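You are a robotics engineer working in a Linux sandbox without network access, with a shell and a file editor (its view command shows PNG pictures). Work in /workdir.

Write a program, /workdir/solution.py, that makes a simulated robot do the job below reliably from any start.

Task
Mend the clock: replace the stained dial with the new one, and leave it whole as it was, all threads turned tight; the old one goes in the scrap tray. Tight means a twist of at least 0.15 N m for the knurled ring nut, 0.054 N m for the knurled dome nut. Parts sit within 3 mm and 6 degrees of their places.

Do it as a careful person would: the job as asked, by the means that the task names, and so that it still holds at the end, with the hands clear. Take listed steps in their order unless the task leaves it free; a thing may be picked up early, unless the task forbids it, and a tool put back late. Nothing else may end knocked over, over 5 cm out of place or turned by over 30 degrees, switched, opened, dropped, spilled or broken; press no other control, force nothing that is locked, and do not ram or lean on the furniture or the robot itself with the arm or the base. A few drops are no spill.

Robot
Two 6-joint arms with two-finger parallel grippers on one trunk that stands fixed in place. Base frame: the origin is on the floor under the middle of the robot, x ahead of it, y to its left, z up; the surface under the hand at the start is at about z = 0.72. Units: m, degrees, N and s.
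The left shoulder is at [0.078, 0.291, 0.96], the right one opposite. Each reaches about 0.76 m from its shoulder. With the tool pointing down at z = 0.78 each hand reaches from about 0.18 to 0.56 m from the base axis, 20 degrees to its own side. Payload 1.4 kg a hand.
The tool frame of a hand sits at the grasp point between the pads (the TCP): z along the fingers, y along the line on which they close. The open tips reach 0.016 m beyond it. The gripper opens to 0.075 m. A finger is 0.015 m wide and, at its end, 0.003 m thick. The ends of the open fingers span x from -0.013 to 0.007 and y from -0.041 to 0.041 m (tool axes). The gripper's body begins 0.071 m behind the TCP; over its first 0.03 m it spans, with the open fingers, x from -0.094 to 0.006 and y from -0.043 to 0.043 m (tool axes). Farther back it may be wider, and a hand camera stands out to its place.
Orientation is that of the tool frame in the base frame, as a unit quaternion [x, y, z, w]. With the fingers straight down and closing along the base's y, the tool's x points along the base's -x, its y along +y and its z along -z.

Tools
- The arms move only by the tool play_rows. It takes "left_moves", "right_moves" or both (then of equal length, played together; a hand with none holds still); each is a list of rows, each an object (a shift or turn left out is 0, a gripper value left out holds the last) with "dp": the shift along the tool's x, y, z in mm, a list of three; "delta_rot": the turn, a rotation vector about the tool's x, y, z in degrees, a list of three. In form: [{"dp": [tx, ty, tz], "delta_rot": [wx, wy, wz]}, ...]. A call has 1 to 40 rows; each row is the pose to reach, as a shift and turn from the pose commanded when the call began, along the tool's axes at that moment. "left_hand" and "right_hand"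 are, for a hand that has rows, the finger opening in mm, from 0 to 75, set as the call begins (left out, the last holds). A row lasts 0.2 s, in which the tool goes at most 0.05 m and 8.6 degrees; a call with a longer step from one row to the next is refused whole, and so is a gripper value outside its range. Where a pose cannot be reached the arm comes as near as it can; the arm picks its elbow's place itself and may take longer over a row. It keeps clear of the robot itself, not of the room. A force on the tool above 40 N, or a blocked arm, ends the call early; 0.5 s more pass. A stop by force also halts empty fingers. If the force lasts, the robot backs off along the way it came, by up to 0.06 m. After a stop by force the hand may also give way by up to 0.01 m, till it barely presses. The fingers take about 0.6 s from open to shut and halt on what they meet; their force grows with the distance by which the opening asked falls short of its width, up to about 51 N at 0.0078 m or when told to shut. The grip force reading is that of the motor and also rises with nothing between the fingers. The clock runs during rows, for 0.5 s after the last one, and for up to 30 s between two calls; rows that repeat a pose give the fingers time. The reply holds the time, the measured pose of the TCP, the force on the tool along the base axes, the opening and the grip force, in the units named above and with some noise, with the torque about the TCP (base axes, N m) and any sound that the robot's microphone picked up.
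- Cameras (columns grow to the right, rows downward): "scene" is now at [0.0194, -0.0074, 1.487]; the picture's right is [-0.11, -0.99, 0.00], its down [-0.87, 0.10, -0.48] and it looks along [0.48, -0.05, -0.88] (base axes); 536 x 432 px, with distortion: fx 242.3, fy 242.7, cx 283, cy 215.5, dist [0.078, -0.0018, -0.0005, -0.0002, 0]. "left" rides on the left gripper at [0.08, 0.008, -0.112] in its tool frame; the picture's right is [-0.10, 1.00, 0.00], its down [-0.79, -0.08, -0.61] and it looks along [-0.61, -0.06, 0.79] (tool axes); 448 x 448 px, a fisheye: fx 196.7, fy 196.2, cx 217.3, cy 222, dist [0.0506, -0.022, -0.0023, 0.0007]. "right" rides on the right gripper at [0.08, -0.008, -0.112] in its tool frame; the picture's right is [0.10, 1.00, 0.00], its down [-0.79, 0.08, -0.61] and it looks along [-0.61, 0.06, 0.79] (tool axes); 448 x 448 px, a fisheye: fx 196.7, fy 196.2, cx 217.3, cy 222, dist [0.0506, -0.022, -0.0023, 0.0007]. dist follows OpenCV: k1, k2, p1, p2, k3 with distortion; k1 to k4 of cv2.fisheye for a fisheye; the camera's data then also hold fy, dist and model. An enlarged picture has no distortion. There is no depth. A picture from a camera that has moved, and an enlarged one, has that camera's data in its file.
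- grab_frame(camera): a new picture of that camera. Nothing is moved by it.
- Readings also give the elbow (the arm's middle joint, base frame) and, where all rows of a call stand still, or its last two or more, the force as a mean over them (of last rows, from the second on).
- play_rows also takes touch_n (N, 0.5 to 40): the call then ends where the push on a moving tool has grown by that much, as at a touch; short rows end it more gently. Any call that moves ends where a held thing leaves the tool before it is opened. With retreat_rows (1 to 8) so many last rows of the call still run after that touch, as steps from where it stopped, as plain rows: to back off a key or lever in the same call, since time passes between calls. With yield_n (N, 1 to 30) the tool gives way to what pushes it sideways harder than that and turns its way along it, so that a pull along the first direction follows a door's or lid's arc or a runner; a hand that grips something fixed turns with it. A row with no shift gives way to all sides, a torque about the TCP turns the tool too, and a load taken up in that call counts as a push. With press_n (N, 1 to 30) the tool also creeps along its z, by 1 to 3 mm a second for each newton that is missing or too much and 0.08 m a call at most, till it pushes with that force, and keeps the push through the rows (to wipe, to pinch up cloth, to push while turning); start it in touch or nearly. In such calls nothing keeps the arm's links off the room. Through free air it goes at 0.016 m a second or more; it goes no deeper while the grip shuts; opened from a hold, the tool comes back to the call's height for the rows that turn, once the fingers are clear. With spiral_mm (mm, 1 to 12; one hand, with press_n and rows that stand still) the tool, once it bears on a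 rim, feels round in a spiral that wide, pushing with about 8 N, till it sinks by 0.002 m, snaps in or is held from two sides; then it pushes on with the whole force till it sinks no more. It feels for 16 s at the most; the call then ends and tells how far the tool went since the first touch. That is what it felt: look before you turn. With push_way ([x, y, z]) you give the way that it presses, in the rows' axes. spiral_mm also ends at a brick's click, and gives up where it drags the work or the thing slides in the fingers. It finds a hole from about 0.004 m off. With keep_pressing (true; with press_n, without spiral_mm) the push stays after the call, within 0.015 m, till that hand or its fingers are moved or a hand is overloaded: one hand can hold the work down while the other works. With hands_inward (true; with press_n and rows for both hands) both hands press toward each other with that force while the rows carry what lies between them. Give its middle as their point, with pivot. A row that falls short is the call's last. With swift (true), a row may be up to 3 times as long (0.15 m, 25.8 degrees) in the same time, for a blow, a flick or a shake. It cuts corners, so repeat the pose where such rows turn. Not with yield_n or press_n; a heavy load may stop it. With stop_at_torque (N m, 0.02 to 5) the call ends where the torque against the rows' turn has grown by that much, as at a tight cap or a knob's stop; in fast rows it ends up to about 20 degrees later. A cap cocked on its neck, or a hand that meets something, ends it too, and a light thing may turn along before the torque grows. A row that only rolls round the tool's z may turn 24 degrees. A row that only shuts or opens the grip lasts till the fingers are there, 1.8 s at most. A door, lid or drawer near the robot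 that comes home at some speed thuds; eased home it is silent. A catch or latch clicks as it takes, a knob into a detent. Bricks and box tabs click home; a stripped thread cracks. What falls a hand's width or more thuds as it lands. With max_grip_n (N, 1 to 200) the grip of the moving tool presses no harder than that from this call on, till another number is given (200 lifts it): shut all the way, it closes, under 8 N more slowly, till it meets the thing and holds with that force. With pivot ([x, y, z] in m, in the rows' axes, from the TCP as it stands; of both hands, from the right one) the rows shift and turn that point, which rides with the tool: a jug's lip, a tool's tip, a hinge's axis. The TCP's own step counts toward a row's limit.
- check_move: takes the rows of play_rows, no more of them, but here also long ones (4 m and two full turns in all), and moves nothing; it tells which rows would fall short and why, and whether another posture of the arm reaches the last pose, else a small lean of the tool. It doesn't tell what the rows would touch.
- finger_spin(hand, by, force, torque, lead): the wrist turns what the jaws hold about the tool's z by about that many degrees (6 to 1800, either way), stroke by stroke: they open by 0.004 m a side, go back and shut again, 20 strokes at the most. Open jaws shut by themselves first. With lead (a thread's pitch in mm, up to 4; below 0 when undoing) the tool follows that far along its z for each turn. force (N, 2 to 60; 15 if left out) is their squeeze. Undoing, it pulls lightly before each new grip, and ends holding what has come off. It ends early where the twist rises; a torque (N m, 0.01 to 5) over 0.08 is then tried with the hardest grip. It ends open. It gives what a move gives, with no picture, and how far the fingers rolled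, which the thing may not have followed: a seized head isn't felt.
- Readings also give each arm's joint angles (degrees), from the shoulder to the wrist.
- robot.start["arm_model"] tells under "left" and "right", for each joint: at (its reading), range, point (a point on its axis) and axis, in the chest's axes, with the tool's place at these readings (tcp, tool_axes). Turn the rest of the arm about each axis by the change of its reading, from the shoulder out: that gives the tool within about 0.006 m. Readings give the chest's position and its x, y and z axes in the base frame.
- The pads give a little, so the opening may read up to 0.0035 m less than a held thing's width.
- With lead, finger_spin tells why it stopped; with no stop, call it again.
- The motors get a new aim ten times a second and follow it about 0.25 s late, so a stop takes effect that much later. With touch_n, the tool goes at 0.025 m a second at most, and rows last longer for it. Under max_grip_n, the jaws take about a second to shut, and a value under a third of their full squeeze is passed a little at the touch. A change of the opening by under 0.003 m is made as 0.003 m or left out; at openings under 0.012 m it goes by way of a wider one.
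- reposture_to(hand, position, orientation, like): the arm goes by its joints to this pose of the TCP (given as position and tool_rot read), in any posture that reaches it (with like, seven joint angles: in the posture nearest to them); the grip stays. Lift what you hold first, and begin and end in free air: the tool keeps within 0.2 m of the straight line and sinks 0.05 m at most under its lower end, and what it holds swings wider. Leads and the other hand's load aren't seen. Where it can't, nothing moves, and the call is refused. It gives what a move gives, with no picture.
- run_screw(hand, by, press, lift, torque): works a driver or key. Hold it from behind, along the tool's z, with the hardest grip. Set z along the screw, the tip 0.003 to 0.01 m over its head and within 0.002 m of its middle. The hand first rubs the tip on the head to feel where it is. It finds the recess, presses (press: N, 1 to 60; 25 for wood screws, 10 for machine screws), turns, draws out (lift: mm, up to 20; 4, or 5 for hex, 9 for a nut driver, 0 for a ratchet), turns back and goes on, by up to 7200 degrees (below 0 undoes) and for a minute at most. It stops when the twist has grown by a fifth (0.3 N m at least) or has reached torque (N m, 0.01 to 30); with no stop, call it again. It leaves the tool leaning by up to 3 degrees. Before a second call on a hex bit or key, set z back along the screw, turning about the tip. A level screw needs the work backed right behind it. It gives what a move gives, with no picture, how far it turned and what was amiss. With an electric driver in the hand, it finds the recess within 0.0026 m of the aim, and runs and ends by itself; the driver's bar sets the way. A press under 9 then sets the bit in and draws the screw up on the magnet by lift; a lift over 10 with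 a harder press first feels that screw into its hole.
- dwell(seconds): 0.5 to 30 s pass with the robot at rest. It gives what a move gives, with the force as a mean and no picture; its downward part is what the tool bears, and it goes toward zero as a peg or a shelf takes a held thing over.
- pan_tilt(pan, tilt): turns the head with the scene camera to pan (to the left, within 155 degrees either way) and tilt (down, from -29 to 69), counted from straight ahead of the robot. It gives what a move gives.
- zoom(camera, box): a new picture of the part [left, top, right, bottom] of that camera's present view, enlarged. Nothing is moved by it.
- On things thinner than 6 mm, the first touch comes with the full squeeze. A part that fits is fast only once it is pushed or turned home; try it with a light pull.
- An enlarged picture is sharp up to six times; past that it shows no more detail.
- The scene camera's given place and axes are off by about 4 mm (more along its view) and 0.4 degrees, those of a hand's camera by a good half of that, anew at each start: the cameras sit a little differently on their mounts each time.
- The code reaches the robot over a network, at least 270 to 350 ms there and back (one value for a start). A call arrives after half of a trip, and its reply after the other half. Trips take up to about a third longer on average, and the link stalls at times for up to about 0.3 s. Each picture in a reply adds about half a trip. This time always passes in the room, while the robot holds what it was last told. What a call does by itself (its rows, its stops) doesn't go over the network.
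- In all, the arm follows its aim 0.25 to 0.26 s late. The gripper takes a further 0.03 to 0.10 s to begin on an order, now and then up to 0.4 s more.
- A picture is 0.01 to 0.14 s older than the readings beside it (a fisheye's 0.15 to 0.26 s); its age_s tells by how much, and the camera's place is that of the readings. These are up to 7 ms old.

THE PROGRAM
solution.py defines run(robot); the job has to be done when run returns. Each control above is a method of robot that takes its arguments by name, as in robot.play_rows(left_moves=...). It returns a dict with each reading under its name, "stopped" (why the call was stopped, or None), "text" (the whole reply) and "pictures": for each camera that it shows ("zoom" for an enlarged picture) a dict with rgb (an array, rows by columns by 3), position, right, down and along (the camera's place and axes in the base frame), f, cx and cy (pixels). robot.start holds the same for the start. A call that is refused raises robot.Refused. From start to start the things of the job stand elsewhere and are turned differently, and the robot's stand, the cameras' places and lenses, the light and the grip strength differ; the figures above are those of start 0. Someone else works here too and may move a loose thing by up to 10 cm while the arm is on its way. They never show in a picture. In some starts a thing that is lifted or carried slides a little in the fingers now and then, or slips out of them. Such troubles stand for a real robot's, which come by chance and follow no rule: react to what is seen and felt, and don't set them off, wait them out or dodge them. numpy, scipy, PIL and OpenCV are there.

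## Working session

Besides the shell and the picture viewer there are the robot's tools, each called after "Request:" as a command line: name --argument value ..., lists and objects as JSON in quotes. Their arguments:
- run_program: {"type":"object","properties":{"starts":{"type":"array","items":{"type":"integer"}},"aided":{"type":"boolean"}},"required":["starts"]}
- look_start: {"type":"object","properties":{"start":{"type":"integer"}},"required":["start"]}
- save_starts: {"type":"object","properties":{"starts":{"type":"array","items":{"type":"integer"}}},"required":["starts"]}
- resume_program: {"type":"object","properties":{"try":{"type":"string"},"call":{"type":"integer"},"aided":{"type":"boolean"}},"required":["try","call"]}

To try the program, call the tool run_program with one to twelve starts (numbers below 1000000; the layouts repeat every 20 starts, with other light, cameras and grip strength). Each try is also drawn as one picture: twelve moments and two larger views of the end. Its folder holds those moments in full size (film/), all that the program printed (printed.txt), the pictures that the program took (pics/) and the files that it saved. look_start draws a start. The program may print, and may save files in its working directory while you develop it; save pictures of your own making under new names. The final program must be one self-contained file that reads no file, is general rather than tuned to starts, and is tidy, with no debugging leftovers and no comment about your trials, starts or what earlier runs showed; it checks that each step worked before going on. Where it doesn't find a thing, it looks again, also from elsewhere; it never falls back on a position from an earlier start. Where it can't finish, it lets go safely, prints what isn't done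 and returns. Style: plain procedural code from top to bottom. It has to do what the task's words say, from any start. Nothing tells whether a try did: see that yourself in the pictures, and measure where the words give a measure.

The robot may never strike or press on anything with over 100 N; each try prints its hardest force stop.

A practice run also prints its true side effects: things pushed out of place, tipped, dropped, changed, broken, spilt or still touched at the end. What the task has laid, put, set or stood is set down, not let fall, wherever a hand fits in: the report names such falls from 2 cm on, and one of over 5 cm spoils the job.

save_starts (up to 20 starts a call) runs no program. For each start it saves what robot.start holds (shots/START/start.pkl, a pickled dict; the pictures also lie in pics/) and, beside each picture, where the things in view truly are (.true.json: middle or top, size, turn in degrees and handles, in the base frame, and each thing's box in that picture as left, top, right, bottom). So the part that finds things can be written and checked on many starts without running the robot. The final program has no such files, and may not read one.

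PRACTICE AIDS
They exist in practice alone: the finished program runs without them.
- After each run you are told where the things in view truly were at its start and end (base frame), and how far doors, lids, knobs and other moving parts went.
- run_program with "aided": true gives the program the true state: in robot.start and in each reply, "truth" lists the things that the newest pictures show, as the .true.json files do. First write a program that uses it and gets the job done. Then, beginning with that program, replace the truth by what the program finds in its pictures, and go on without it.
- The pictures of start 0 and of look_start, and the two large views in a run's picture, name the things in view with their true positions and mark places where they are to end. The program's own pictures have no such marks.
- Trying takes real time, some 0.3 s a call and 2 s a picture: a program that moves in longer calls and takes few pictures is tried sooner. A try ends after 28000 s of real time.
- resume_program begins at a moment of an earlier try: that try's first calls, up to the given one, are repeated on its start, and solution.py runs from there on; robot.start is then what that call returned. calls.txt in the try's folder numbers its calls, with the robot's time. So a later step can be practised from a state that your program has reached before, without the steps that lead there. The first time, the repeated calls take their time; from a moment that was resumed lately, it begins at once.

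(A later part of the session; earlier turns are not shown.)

View /workdir/pics/a.png

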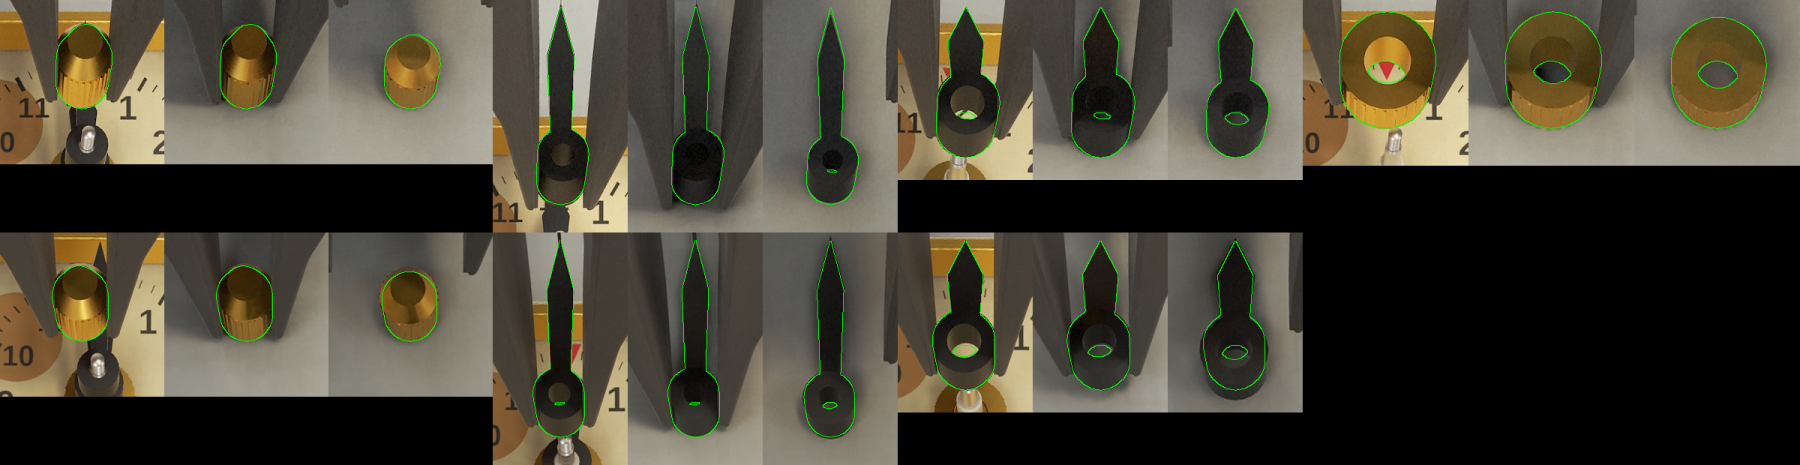

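```bash
cd /workdir/dev; ls -la; cat p1_core.py
```

```text
total 220
drwxr-xr-x 2 agent agent  4096 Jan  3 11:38 .
drwxr-xr-x 8 agent agent  4096 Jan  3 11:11 ..
-rw-r--r-- 1 agent agent   256 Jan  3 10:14 D0.npy
-rw-r--r-- 1 agent agent   671 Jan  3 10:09 a1.py
-rw-r--r-- 1 agent agent   954 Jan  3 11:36 a10.py
-rw-r--r-- 1 agent agent  1072 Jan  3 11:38 a11.py
-rw-r--r-- 1 agent agent  1094 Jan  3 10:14 a2.py
-rw-r--r-- 1 agent agent  1500 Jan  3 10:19 a3.py
-rw-r--r-- 1 agent agent   721 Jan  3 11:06 a4.py
-rw-r--r-- 1 agent agent   826 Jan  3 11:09 a5.py
-rw-r--r-- 1 agent agent   812 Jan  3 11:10 a6.py
-rw-r--r-- 1 agent agent  1018 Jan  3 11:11 a7.py
-rw-r--r-- 1 agent agent  1147 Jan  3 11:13 a8.py
-rw-r--r-- 1 agent agent   439 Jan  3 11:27 a9.py
-rw-r--r-- 1 agent agent  1508 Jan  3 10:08 base0.py
-rw-r--r-- 1 agent agent  1283 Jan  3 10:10 base1.py
-rw-r--r-- 1 agent agent  2042 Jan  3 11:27 dev_hooks.py
-rw-r--r-- 1 agent agent   937 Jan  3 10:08 e1.py
-rw-r--r-- 1 agent agent  1354 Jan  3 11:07 e10.py
-rw-r--r-- 1 agent agent   470 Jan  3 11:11 e11.py
-rw-r--r-- 1 agent agent   218 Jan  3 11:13 e12.py
-rw-r--r-- 1 agent agent  1269 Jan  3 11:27 e13.py
-rw-r--r-- 1 agent agent  1347 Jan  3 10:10 e2.py
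-rw-r--r-- 1 agent agent  1170 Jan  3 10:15 e3.py
-rw-r--r-- 1 agent agent  2274 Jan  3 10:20 e4.py
-rw-r--r-- 1 agent agent  1297 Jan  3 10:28 e5.py
-rw-r--r-- 1 agent agent  1828 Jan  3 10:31 e6.py
-rw-r--r-- 1 agent agent  1993 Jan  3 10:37 e7.py
-rw-r--r-- 1 agent agent  1742 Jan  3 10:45 e8.py
-rw-r--r-- 1 agent agent   812 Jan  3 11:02 e9.py
-rw-r--r-- 1 agent agent  1320 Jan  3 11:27 e_common.py
-rw-r--r-- 1 agent agent  1560 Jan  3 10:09 kin0.py
-rw-r--r-- 1 agent agent   632 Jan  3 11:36 lay.py
-rwxr-xr-x 1 agent agent   132 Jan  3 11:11 mk.sh
-rw-r--r-- 1 agent agent  1166 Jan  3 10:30 mon.py
-rw-r--r-- 1 agent agent   635 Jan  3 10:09 mont.py
-rw-r--r-- 1 agent agent  1280 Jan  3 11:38 off.py
-rw-r--r-- 1 agent agent  7680 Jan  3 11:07 old_core.py
-rw-r--r-- 1 agent agent 10461 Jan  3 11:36 p1_core.py
-rw-r--r-- 1 agent agent 16428 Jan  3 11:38 p2_vis.py
-rw-r--r-- 1 agent agent  4787 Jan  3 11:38 p3_scene.py
-rw-r--r-- 1 agent agent  6507 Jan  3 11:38 p4_work.py
-rw-r--r-- 1 agent agent  2470 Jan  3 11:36 p5_dial.py
-rw-r--r-- 1 agent agent   496 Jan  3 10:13 vis0.py
-rw-r--r-- 1 agent agent  4843 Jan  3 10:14 vis1.py
"""Mend the onyx clock: swap the stained dial for the new one and put nuts and hands back."""
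from types import SimpleNamespace

import cv2
import numpy as np
from numpy.linalg import inv, norm
from scipy.optimize import least_squares
from scipy.spatial.transform import Rotation
from scipy.special import erf

MM = 0.001
TABLE = 0.72
SLAB = 30 * MM                # height of the case's top over the table
PLATE = 3 * MM                # height of a dial's face over what it lies on
JOINTS = [0, 1, 3, 4, 5, 6]                                  # the moving ones of the seven read
FRICTION = np.radians([0.2, 0.8, 0.55, 0.42, 0.27, 0.45])    # how far a moving joint trails its command
SHAKE = np.radians([0.45, 1.2, -1.0, -0.8, 0.45, 0.55])      # a tremble that keeps each joint from sticking

S = SimpleNamespace()


class Trouble(Exception):
    """A step can't be finished."""


# ---------------------------------------------------------------- frames

def frame(rotation=np.eye(3), origin=(0, 0, 0)):
    pose = np.eye(4)
    pose[:3, :3], pose[:3, 3] = rotation, origin
    return pose


def shift(x=0.0, y=0.0, z=0.0):
    return frame(origin=(x, y, z))


def turn(x=0.0, y=0.0, z=0.0):
    """Rotation by a rotation vector in degrees."""
    return frame(Rotation.from_rotvec([x, y, z], degrees=True).as_matrix())


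def twist(six):
    return frame(cv2.Rodrigues(np.array(six[:3], float))[0], six[3:6])


def apply(pose, points):
    return np.asarray(points, float) @ pose[:3, :3].T + pose[:3, 3]


def rotvec(matrix):
    return Rotation.from_matrix(matrix[:3, :3]).as_rotvec()


def wrap(degrees):
    return (degrees + 180) % 360 - 180


def heading(pose):
    """Direction of a frame's y axis about the vertical, 0 along the base's y, in degrees."""
    return np.degrees(np.arctan2(-pose[0, 1], pose[1, 1]))


def level(x, y, z, yaw=0.0):
    return shift(x, y, z) @ turn(z=yaw)


def blend(a, b, share):
    rotation = cv2.Rodrigues(rotvec(b[:3, :3] @ a[:3, :3].T) * share)[0] @ a[:3, :3]
    return frame(rotation, a[:3, 3] + (b[:3, 3] - a[:3, 3]) * share)


DOWN = frame(np.diag([-1.0, 1.0, -1.0]))      # fingers down, camera on the -x side
TIP = shift(1 * MM, 0, 16 * MM)               # middle of the fingers' flat ends, in the tool frame
BULK = MM * np.array([(x, side * y, z) for side in (1, -1) for x, y, z in        # outline of a hand, from TIP
                      ((0, 16, 0), (-20, 26, -32), (6, 26, -32), (-95, 43, -87), (6, 43, -87),
                       (98, 25, -125), (70, 25, -105), (-95, 43, -160))])


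# ---------------------------------------------------------------- arms

def read_pose(reply, hand):
    return frame(Rotation.from_quat(reply[hand + "_tool_rot"]).as_matrix(), reply[hand + "_position"])


def camera_pose(picture):
    axes = np.array([picture["right"], picture["down"], picture["along"]]).T
    return frame(Rotation.from_matrix(axes).as_matrix(), picture["position"])


def make_arm(start, hand):
    """Kinematics and running state of one arm. All its poses are those of the finger ends."""
    model = start["arm_model"][hand]
    chest = np.array(start["chest position"])
    axes = np.array(model["axis"])[JOINTS]
    tool = frame(Rotation.from_matrix(np.array(model["tool_axes"]).T).as_matrix(), chest + model["tcp"])
    arm = SimpleNamespace(name=hand, zero=np.radians(model["at"])[JOINTS], rest=tool @ TIP,
                          limits=np.radians(model["range"])[JOINTS],
                          points=chest + np.array(model["point"])[JOINTS],
                          axes=axes / norm(axes, axis=1)[:, None])
    arm.q = arm.zero.copy()           # joint angles as read
    arm.want = arm.zero.copy()        # joint angles as asked for
    arm.lean = np.zeros(6)            # share of each joint's friction that its command makes up for
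    arm.aim = arm.zero.copy()         # joint angles as commanded
    arm.error = np.zeros(6)           # true joint angles less those read
    arm.eye = inv(arm.rest) @ camera_pose(start["pictures"][hand])
    arm.gap = start[hand + "_finger_gap"]
    return arm


def forward(arm, q, with_jacobian=False):
    pose, axes, points = np.eye(4), [], []
    for axis, point, angle in zip(arm.axes, arm.points, q - arm.zero):
        axes.append(pose[:3, :3] @ axis)
        points.append(apply(pose, point))
        rotation = cv2.Rodrigues(axis * angle)[0]
        pose = pose @ frame(rotation, point - rotation @ point)
    pose = pose @ arm.rest
    if with_jacobian:
        return pose, np.vstack([np.cross(axes, pose[:3, 3] - np.array(points)).T, np.array(axes).T])
    return pose


def miss(goal, pose):
    return np.r_[goal[:3, 3] - pose[:3, 3], cv2.Rodrigues(goal[:3, :3] @ pose[:3, :3].T)[0].ravel()]


def inverse(arm, goal, seed):
    """Joint angles near the seed that give the goal, or None."""
    q = seed.copy()
    for _ in range(30):
        pose, jacobian = forward(arm, q, True)
        error = miss(goal, pose)
        if np.abs(error).max() < 2e-5:
            return q
        step = np.linalg.solve(jacobian.T @ jacobian + 1e-6 * np.eye(6), jacobian.T @ error)
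        q += step * min(1.0, 0.5 / np.abs(step).max())
    return None


def slack(arm, q):
    """Degrees left to the nearest joint limit."""
    return np.degrees(np.minimum(q - arm.limits[:, 0], arm.limits[:, 1] - q).min())


def where(arm):
    return forward(arm, arm.q + arm.error)


def call(name, **arguments):
    """Run a robot control and take over its readings."""
    reply = getattr(S.robot, name)(**arguments)
    if "left_position" in reply:
        S.reply = reply
        for arm in S.arms.values():
            q = np.radians(reply[arm.name + "_joint angles"])[JOINTS]
            pose, jacobian = forward(arm, q, True)
            weight = np.array([18, 18, 18, 1, 1, 1])
            rows = np.vstack([jacobian * weight[:, None], 1.6 * np.eye(6)])
            error = miss(read_pose(reply, arm.name) @ TIP, pose) * weight
            arm.q = q + np.linalg.lstsq(rows, np.r_[error, np.zeros(6)], rcond=None)[0]
            arm.gap = reply[arm.name + "_finger_gap"]
    return reply


def play(arm, path, gap=None, tremble=0, **options):
    """Go through a list of joint angles; gap is the finger opening in m.

    The commands lead the joints by their friction. A fading tremble of so many rows at the end
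    leaves each joint in the middle of its friction band instead.
    """
    if min(slack(arm, q) for q in path) < 1.5:
        raise Trouble("a pose is beyond the %s arm's reach" % arm.name)
    if gap is not None:
        options[arm.name + "_hand"] = float(np.clip(gap / MM, 0, 75))
    aims = []
    for q in path:
        arm.lean = np.clip(arm.lean + (q - arm.want) / np.radians(0.15), -1, 1)
        arm.want = q
        aims.append(q + arm.lean * FRICTION)
    if tremble:
        aims += [q + SHAKE * size * (-1) ** i for i, size in enumerate(np.linspace(1.9, 0.4, tremble))] + [q]
        arm.lean = np.zeros(6)
    for first in range(0, len(aims), 40):
        origin = inv(forward(arm, arm.aim) @ inv(TIP))
        steps = [origin @ forward(arm, q) @ inv(TIP) for q in aims[first:first + 40]]
        options[arm.name + "_moves"] = [{"dp": (step[:3, 3] / MM).tolist(),
                                         "delta_rot": np.degrees(rotvec(step)).tolist()} for step in steps]
        reply = call("play_rows", **options)
        arm.aim = aims[first:first + 40][-1].copy()
        if reply["stopped"] or "out of reach" in reply["text"] or "press_n" in options:
            arm.aim, arm.want, arm.lean = arm.q.copy(), arm.q.copy(), np.zeros(6)
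            break
    return reply


def line(arm, goals, step=30 * MM, spin=6.5):
    """Joint angles to ask for along straight lines through true poses."""
    q = arm.want + arm.error
    pose, path = forward(arm, q), []
    for goal in goals:
        error = miss(goal, pose)
        count = int(max(1, np.ceil(norm(error[:3]) / step), np.ceil(np.degrees(norm(error[3:])) / spin)))
        for i in range(count):
            q = inverse(arm, blend(pose, goal, (i + 1) / count), q)
            if q is None:
                raise Trouble("a pose is beyond the %s arm's reach" % arm.name)
            path.append(q - arm.error)
        pose = goal
    return path


def move(arm, *goals, gap=None, step=30 * MM, spin=6.5, **options):
    return play(arm, line(arm, goals, step, spin), gap, **options)


def fingers(arm, gap, rows=4, **options):
    return play(arm, [arm.want] * rows, gap, **options)


def posture(arm, goal):
    """Joint angles as read for a true pose, with room to spare at the limits, or None."""
    bulk = apply(goal, BULK)
    if ((bulk[:, 0] < 0.185) & (bulk[:, 2] < 0.885)).any():         # the robot's own stand
        return None
    out = goal[:2, 3] - arm.points[0][:2]
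    q = np.radians([0.0, 50, 80, 55, 90, 0])
    q[0] = np.arctan2(out[1], out[0]) * arm.axes[0][2]
    pose, jacobian = forward(arm, q, True)
    q[5] = miss(goal, pose)[3:] @ jacobian[3:, 5]
    q = inverse(arm, goal, q)
    if q is None:
        return None
    q = np.radians(wrap(np.degrees(q))) - arm.error
    return q if slack(arm, q) > 5 and q[2] + arm.error[2] > np.radians(24) else None


def travel(arm, goal, gap=None, pace=1.0, **options):
    """Go to a pose by the joints, never lower than the lower end of the way."""
    last = posture(arm, goal)
    if last is None:
        raise Trouble("a pose is beyond the %s arm's reach" % arm.name)
    first = arm.want
    ends = [forward(arm, q + arm.error) for q in (first, last)]
    floor = min(end[2, 3] for end in ends)
    size = max(norm(ends[0][:3, 3] - ends[1][:3, 3]) / 0.03, np.degrees(np.abs(last - first).max()) / 9)
    path = []
    for share in np.linspace(0, 1, int(size / pace) + 4)[1:]:
        q = first + (last - first) * (1 - np.cos(share * np.pi)) / 2 + arm.error
        pose = forward(arm, q)
        raised = inverse(arm, shift(z=floor - pose[2, 3]) @ pose, q) if pose[2, 3] < floor - MM else None
        path.append((q if raised is None else raised) - arm.error)
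    return play(arm, path, gap, swift=True, **options)


def rest(arm):
    """Put the hand beside the robot, where it hides nothing."""
    side = np.sign(arm.points[0][1])
    travel(arm, level(0.25, side * 0.40, 0.89, side * 25) @ DOWN, gap=75 * MM)


def learn_sag(arm, gain=0.6):
    """Shift later commands by a share of what the free arm has just fallen short."""
    arm.aim = arm.aim + gain * (arm.q - arm.want)
```

```bash
cd /workdir/dev; cat p2_vis.py
```

```text
# ---------------------------------------------------------------- pictures

def project(picture, points):
    """Pixels of points given in the camera's frame."""
    points = np.atleast_2d(points)
    model = picture.get("model")
    if model == "fisheye":
        radius = norm(points[:, :2], axis=1) + 1e-12
        angle = np.arctan2(radius, points[:, 2])
        flat = points[:, :2] * (angle * np.polyval([*picture["dist"][::-1], 1], angle ** 2) / radius)[:, None]
    else:
        flat = points[:, :2] / np.maximum(points[:, 2:], 1e-3)
    if model == "radial":
        k1, k2, p1, p2, k3 = picture["dist"]
        u, v = flat.T
        r2 = u * u + v * v
        gain = np.polyval([k3, k2, k1, 1], r2)
        flat = np.c_[u * gain + 2 * p1 * u * v + p2 * (r2 + 2 * u * u),
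                     v * gain + p1 * (r2 + 2 * v * v) + 2 * p2 * u * v]
    return flat * [picture["f"], picture.get("fy", picture["f"])] + [picture["cx"], picture["cy"]]


def sample(picture, pose, points, image=None):
    """The picture's values at a grid of points, given in a frame whose pose in the camera is known."""
    pixels = project(picture, apply(pose, points.reshape(-1, 3))).astype(np.float32)
    pixels = np.clip(pixels, -9, 9999).reshape(points.shape[:-1] + (2,))
    return cv2.remap(picture["rgb"] if image is None else image, pixels[..., 0], pixels[..., 1],
                     cv2.INTER_CUBIC, borderMode=cv2.BORDER_REPLICATE)


def grid(half, cell, z=0.0):
    """A square of points around the origin, x to the right and y up."""
    count = int(round(half / cell))
    steps = np.arange(-count, count + 1) * cell
    x, y = np.meshgrid(steps, -steps)
    return np.dstack([x, y, np.full_like(x, z)])


def ring(radius, z=0.0, count=24):
    angle = np.arange(count) * 2 * np.pi / count
    return np.c_[radius * np.cos(angle), radius * np.sin(angle), np.full(count, z)]


def zoom(camera, points):
    """An enlarged picture that holds these points of the camera's frame, or None if they are out of view."""
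    whole = S.lenses[camera]
    size = np.array(whole["rgb"].shape[1::-1])
    pixels = project(whole, points)
    middle = (pixels.min(0) + pixels.max(0)) / 2
    half = np.maximum(np.ptp(pixels, axis=0) / 2, size / 16)
    low, high = np.maximum(middle - half, 0), np.minimum(middle + half, size)
    if (high - low).min() < 20:
        return None
    try:
        return call("zoom", camera=camera, box=[int(round(v)) for v in (*low, *high)])["pictures"]["zoom"]
    except S.robot.Refused:
        return None


# ---------------------------------------------------------------- the dial's pose from its print
# A dial's frame lies in the middle of its face, with y toward the 12 and z out of the face.

def ink(grey, size):
    """How much darker than their surroundings thin marks are."""
    grey = grey.astype(np.float32)
    ground = cv2.morphologyEx(grey, cv2.MORPH_CLOSE, cv2.getStructuringElement(cv2.MORPH_ELLIPSE, (size, size)))
    return (ground - grey) / (ground + 20)


def draw_face():
    """Ticks, numerals and pin hole, at 0.5 mm a pixel."""
    face = np.zeros((1001, 1001), np.uint8)
    for minute in range(60):
        out = np.array([np.sin(minute * np.pi / 30), -np.cos(minute * np.pi / 30)])
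        inner, width = (418, 7.5) if minute % 5 == 0 else (440, 2.5)
        side = np.array([out[1], -out[0]]) * width
        corners = 500 + np.array([out * inner + side, out * 470 + side, out * 470 - side, out * inner - side])
        cv2.fillConvexPoly(face, np.round(corners).astype(np.int32), 255)
        numeral = str(minute // 5 or 12) if minute % 5 == 0 else ""
        for i, digit in enumerate(numeral):
            x, y = 500 + out * 341 + [(i - (len(numeral) - 1) / 2) * 60 - 33, 36]
            cv2.putText(face, digit, (int(x), int(y)), cv2.FONT_HERSHEY_SIMPLEX, 3.3, 255, 13)
    cv2.circle(face, (500, 720), 32, 160, -1)
    return cv2.resize(face, (201, 201), interpolation=cv2.INTER_AREA).astype(np.float32) / 255


FACE = draw_face()


def match_face(picture, pose, span, yaws, scales):
    """Search the print around a guess of the dial's pose in the camera; gives the best pose and its score."""
    cell = 0.5 * MM
    red = cv2.GaussianBlur(picture["rgb"][..., 0], (0, 0), max(0.3, 0.4 * cell * picture["f"] / norm(pose[:3, 3])))
    view = cv2.GaussianBlur(ink(sample(picture, pose, grid(0.05 + span, cell), red), 9), (0, 0), 1.6)
    face = cv2.GaussianBlur(FACE, (0, 0), 1.6)
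    radius = norm(grid(0.05, cell), axis=2)
    best = (-1.0, 0, 1, (0, 0))
    for scale in scales:
        mask = ((radius > 0.017 * scale) & (radius < 0.0485 * scale)).astype(np.float32)
        spread = cv2.matchTemplate(view * view, mask, cv2.TM_CCORR)
        spread -= cv2.matchTemplate(view, mask, cv2.TM_CCORR) ** 2 / mask.sum()
        spread = np.sqrt(np.maximum(spread, 0) + 0.5)
        for yaw in yaws:
            pattern = cv2.warpAffine(face, cv2.getRotationMatrix2D((100, 100), float(yaw), scale), (201, 201))
            pattern = (pattern - (pattern * mask).sum() / mask.sum()) * mask
            _, score, _, at = cv2.minMaxLoc(cv2.matchTemplate(view, pattern / norm(pattern), cv2.TM_CCORR) / spread)
            best = max(best, (score, yaw, scale, at))
    score, yaw, scale, at = best
    middle = (view.shape[0] - 201) / 2
    pose = pose @ level((at[0] - middle) * cell, (middle - at[1]) * cell, 0, yaw)
    pose[:3, 3] /= scale
    return pose, score


def peak(scores):
    """Height of the highest inner peak and its offset from the middle, to a fraction of a cell."""
    _, top, _, (x, y) = cv2.minMaxLoc(scores)
    if not (0 < x < scores.shape[1] - 1 and 0 < y < scores.shape[0] - 1):
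        return 0.0, 0.0, 0.0
    dx, dy = (0.5 * (a - c) / (a - 2 * b + c - 1e-9) for a, b, c in (scores[y, x - 1:x + 2], scores[y - 1:y + 2, x]))
    return top, x + dx - (scores.shape[1] - 1) / 2, y + dy - (scores.shape[0] - 1) / 2


def fit_ticks(picture, guess, stiffness=3.0):
    """Refine a dial's pose in the camera on its ticks; gives the pose and how many ticks agree with it."""
    middle, cell, minute = 44.5 * MM, 0.15 * MM, np.pi / 30
    blur = 1.414 * max(0.25 * MM, 0.8 * norm(guess[:3, 3]) / picture["f"])

    def bar(at, low, high):
        return 0.5 * (erf((at - low * MM) / blur) - erf((at - high * MM) / blur))

    along, across = np.arange(-75, 76) * minute / 30 * middle, middle + np.arange(-26, 27) * cell
    group = np.outer(bar(across, 41.8, 47), bar(along, -0.75, 0.75))
    for k in (-2, -1, 1, 2):
        group += np.outer(bar(across, 44, 47), bar(along - k * minute * middle, -0.25, 0.25))
    group = group.astype(np.float32)
    angles, radii = np.arange(-120, 1921) * minute / 30, middle + np.arange(-46, 47) * cell
    band = np.dstack([np.outer(radii, np.sin(angles)), np.outer(radii, np.cos(angles)), np.zeros((93, 2041))])
    red, pose = picture["rgb"][..., 0].astype(np.float32), guess
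    for wide, high, single, tolerance in ((20, 18, False, 1.5), (14, 10, False, 0.7), (7, 6, True, 0.3), (5, 5, True, 0.3)):
        strip = ink(cv2.GaussianBlur(sample(picture, pose, band, red), (0, 0), 1.0), 21)
        model, seen, weight = [], [], []
        for k in range(1, 60) if single else range(5, 60, 5):
            pattern = group if not single else group[:, 62:89] if k % 5 == 0 else group[:, 92:119]
            column, reach = (k + 4) * 30, pattern.shape[1] // 2 + wide
            window = strip[20 - high:73 + high, column - reach:column + reach + 1]
            score, dx, dy = peak(cv2.matchTemplate(window, pattern, cv2.TM_CCOEFF_NORMED))
            if score > (0.72 if single else 0.5):
                angle, radius = (k + dx / 30) * minute, middle + dy * cell
                model.append([middle * np.sin(k * minute), middle * np.cos(k * minute), 0])
                seen.append([radius * np.sin(angle), radius * np.cos(angle), 0])
                weight.append([1.0 if k % 5 == 0 else 0.6])
        if len(model) < 4:
            return guess, 0
        pixels = project(picture, apply(pose, seen))

        def residuals(six):
            trial = pose @ twist(six)
            return np.r_[((project(picture, apply(trial, model)) - pixels) * weight).ravel(),
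                         miss(trial, guess)[3:] * stiffness]

        fit = least_squares(residuals, np.zeros(6), loss="cauchy", f_scale=tolerance, x_scale=[20, 20, 20, 1, 1, 1])
        pose = pose @ twist(fit.x)
    return pose, int((norm(fit.fun[:-3].reshape(-1, 2), axis=1) < 0.6).sum())


def track_dial(picture, guess, span):
    wide = span > 10 * MM
    pose, score = match_face(picture, guess, span, range(-9, 10, 3) if wide else (-3, 0, 3),
                             (0.94, 0.97, 1, 1.03, 1.06) if wide else (0.98, 1, 1.02))
    return fit_ticks(picture, pose) if score > 0.3 else (guess, 0)


def see_dial(arm, dial, span=8 * MM):
    """Pose of a dial in the frame of the finger ends, as the hand's camera sees it near the expected place."""
    for reach in (span, 35 * MM):
        guess = inv(where(arm) @ arm.eye) @ dial
        picture = zoom(arm.name, apply(guess, ring(48 * MM + 0.7 * reach)))
        if picture is not None:
            pose, ticks = track_dial(picture, guess, reach)
            if ticks >= 15:
                S.picture = picture
                return arm.eye @ pose
    return None


def trust(arm, pose):
    """Take this as the true pose of the finger ends."""
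    q = inverse(arm, pose, arm.q + arm.error)
    if q is not None:
        arm.error = q - arm.q


def look(arm, dial, span=8 * MM):
    """Correct the arm's reckoning on a dial whose place is known."""
    seen = see_dial(arm, dial, span)
    if seen is not None:
        trust(arm, dial @ inv(seen))
    return seen is not None


def find_finger_end(arm, picture, side):
    """Where the inner front corner of an open finger's end appears in the plane of the ends, or None."""
    cell, half = 0.1 * MM, 18 * MM
    corner = np.array([6 * MM, side * arm.gap / 2, 0])
    points = grid(half, cell)[..., [1, 0, 2]] * [1, side, 1]       # front at the top, inner face at the left
    light = np.log(sample(picture, inv(arm.eye) @ shift(*corner), points).max(axis=2) + np.float32(10))
    light = cv2.GaussianBlur(light, (0, 0), 1.5)
    darker_x, darker_y = (np.clip(-cv2.Sobel(light, cv2.CV_32F, *axis), -0.5, 0.5) for axis in ((1, 0), (0, 1)))
    slope = 0.305 + (arm.gap / 2 + 3 * MM - side * arm.eye[1, 3]) / (73 * MM)
    edges = [(darker_x, [(row, 0) for row in range(12, 80, 2)]),
             (darker_y, [(0, column) for column in range(14, 27, 2)]),
             ((darker_y * slope - darker_x) / np.hypot(1, slope),
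              [(row, int(round(28 + row * slope))) for row in range(10, 60, 2)])]
    inner, front, outer = (np.mean([image[100 + r:261 + r, 100 + c:261 + c] for r, c in spots], axis=0)
                           for image, spots in edges)
    score, dx, dy = peak(np.cbrt(np.maximum(inner, 0) * np.maximum(front, 0) * np.maximum(cv2.dilate(outer, np.ones((5, 5))), 0)))
    return corner + [-dy * cell, side * dx * cell, 0] if score > 0.12 else None


def see_finger_end(arm, side):
    picture = zoom(arm.name, apply(inv(arm.eye) @ shift(3 * MM, side * arm.gap / 2), ring(12 * MM)))
    return None if picture is None else find_finger_end(arm, picture, side)


def calibrate_eye(arm):
    """Find where the hand's camera truly sits, from the ends of the wide open fingers."""
    corners = [see_finger_end(arm, side) for side in (1, -1)]
    if corners[0] is None or corners[1] is None:
        return False
    scale = norm(corners[0] - corners[1]) / arm.gap
    camera = arm.eye[:3, 3]
    front = camera + (np.mean(corners, axis=0) - camera) / scale
    correction = [6 * MM, 0, 0] - front
    if norm(correction) > 9 * MM:
        return False
    arm.eye = shift(*correction) @ arm.eye
    return True


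# ---------------------------------------------------------------- nuts and hands from their outlines
# A part's frame lies in the middle of its underside, with z up and y along a hand's blade.

def make_part(name, seat, rims, bore, blade=(), lead=0.0, tight=0.0):
    """Sizes in mm: rims are (radius, height) from the bottom up, a blade is (half width, length) from the hub out."""
    edge = [(side * x, y, 1.0) for side in (1, -1) for x, y in blade[::side]]
    return SimpleNamespace(name=name, seat=seat * MM, rims=np.array(rims) * MM, bore=bore * MM, edge=np.array(edge) * MM,
                           width=2 * rims[0][0] * MM, height=rims[-1][1] * MM, blade=blade[-1][1] * MM if blade else 0.0,
                           lead=lead * MM, tight=tight, pose=None)


def make_parts():
    """The loose parts in the order in which they come off."""
    return [make_part("dome nut", 25, [(6.9, 0), (6.9, 7.5), (4.1, 12)], 0, lead=0.7, tight=0.054),
            make_part("minute hand", 17, [(6.3, 0), (6.3, 8)], 2.7, [(2.2, 0), (3.4, 32), (0, 45)]),
            make_part("hour hand", 8, [(7.7, 0), (7.7, 8)], 3.9, [(2.8, 0), (4.6, 22), (0, 31)]),
            make_part("ring nut", 0, [(12, 0), (12, 7)], 5.6, lead=1.0, tight=0.15)]


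def goldness(rgb):
    return (np.minimum(rgb[..., 0], rgb[..., 1]) - rgb[..., 2]) / (rgb.mean(axis=-1) + 20)


def tone(part, rgb):
    """A picture in which the part is brighter than what lies around it."""
    rgb = rgb.astype(np.float32)
    if part.blade:
        return -np.log(rgb.max(axis=-1) + 12)
    return np.log((rgb[..., 0] + 12) / (rgb[..., 2] + 12))


def slopes(image, blur):
    image = cv2.GaussianBlur(image, (0, 0), blur)
    return np.dstack([cv2.Sobel(image, cv2.CV_32F, *axis) for axis in ((1, 0), (0, 1))]) * np.float32(blur * 0.313)


def outline(part, eye, yaw, cell):
    """The part's shadow on the plane of its underside, as a lamp in the eye's place would cast it."""
    half = int(round((max(part.blade, part.width / 2 + part.height) + 3 * MM) / cell))

    def cast(points):
        flat = eye[:2] + (points[:, :2] - eye[:2]) * eye[2] / (eye[2] - points[:, 2:])
        return np.round((flat * [1, -1] / cell + half) * 16).astype(np.int32)

    def filled(corners):
        return cv2.fillPoly(np.zeros((2 * half + 1, 2 * half + 1), np.uint8), [corners], 255, cv2.LINE_AA, 4)

    mask = filled(cv2.convexHull(cast(np.vstack([ring(*rim, 40) for rim in part.rims]))))
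    if part.blade:
        mask = np.maximum(mask, filled(cast(apply(turn(z=yaw), part.edge))))
    if part.bore:
        mask = np.minimum(mask, 255 - np.minimum(*(filled(cast(ring(part.bore, z, 40))) for z in (0, part.height))))
    return mask.astype(np.float32) / 255


def match_part(picture, part, pose, span, yaws, cell):
    """Search a part's outline around a guess of its pose in the camera; gives the best pose and a score up to 1."""
    blur = max(1.3, 0.8 * norm(pose[:3, 3]) / picture["f"] / cell)
    patterns = [slopes(outline(part, inv(pose)[:3, 3], yaw, cell), blur) for yaw in yaws]
    half = (len(patterns[0]) // 2 + round(span / cell)) * cell
    edges = slopes(tone(part, sample(picture, pose, grid(half, cell))), blur)
    edges /= norm(edges, axis=2, keepdims=True) + 0.2
    found = [peak(cv2.matchTemplate(edges, pattern, cv2.TM_CCORR) / norm(pattern, axis=2).sum()) for pattern in patterns]
    best = int(np.argmax([score for score, _, _ in found]))
    score, dx, dy = found[best]
    return pose @ level(dx * cell, -dy * cell, 0, yaws[best]), score


def fit_part(picture, part, pose, span, swing):
    """Find a part within this distance and so many degrees of a guess, first roughly and then finely."""
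    pose, _ = match_part(picture, part, pose, span, np.arange(-swing, swing + 1, 3) if part.blade else [0], 0.6 * MM)
    return match_part(picture, part, pose, 2 * MM, np.arange(-3, 3.1, 0.5) if part.blade else [0], 0.2 * MM)


def see_part(arm, part, pose, span=8 * MM, swing=12):
    """Pose of a part in the frame of the finger ends, as the hand's camera sees it near the expected pose, or None."""
    guess = inv(where(arm) @ arm.eye) @ pose
    around = [ring(part.width / 2 + span + 4 * MM, z) + (0, y, 0) for z, y in ((0, 0), (part.height, 0), (0, part.blade))]
    picture = zoom(arm.name, apply(guess, np.vstack(around)))
    if picture is None:
        return None
    found, score = fit_part(picture, part, guess, span, swing)
    say('   see', part.name, 'n%d %.2f' % (S.n, score), (inv(guess) @ found)[:2, 3] / MM, '%.1f' % heading(inv(guess) @ found))
    return arm.eye @ found if score > 0.3 else None
```

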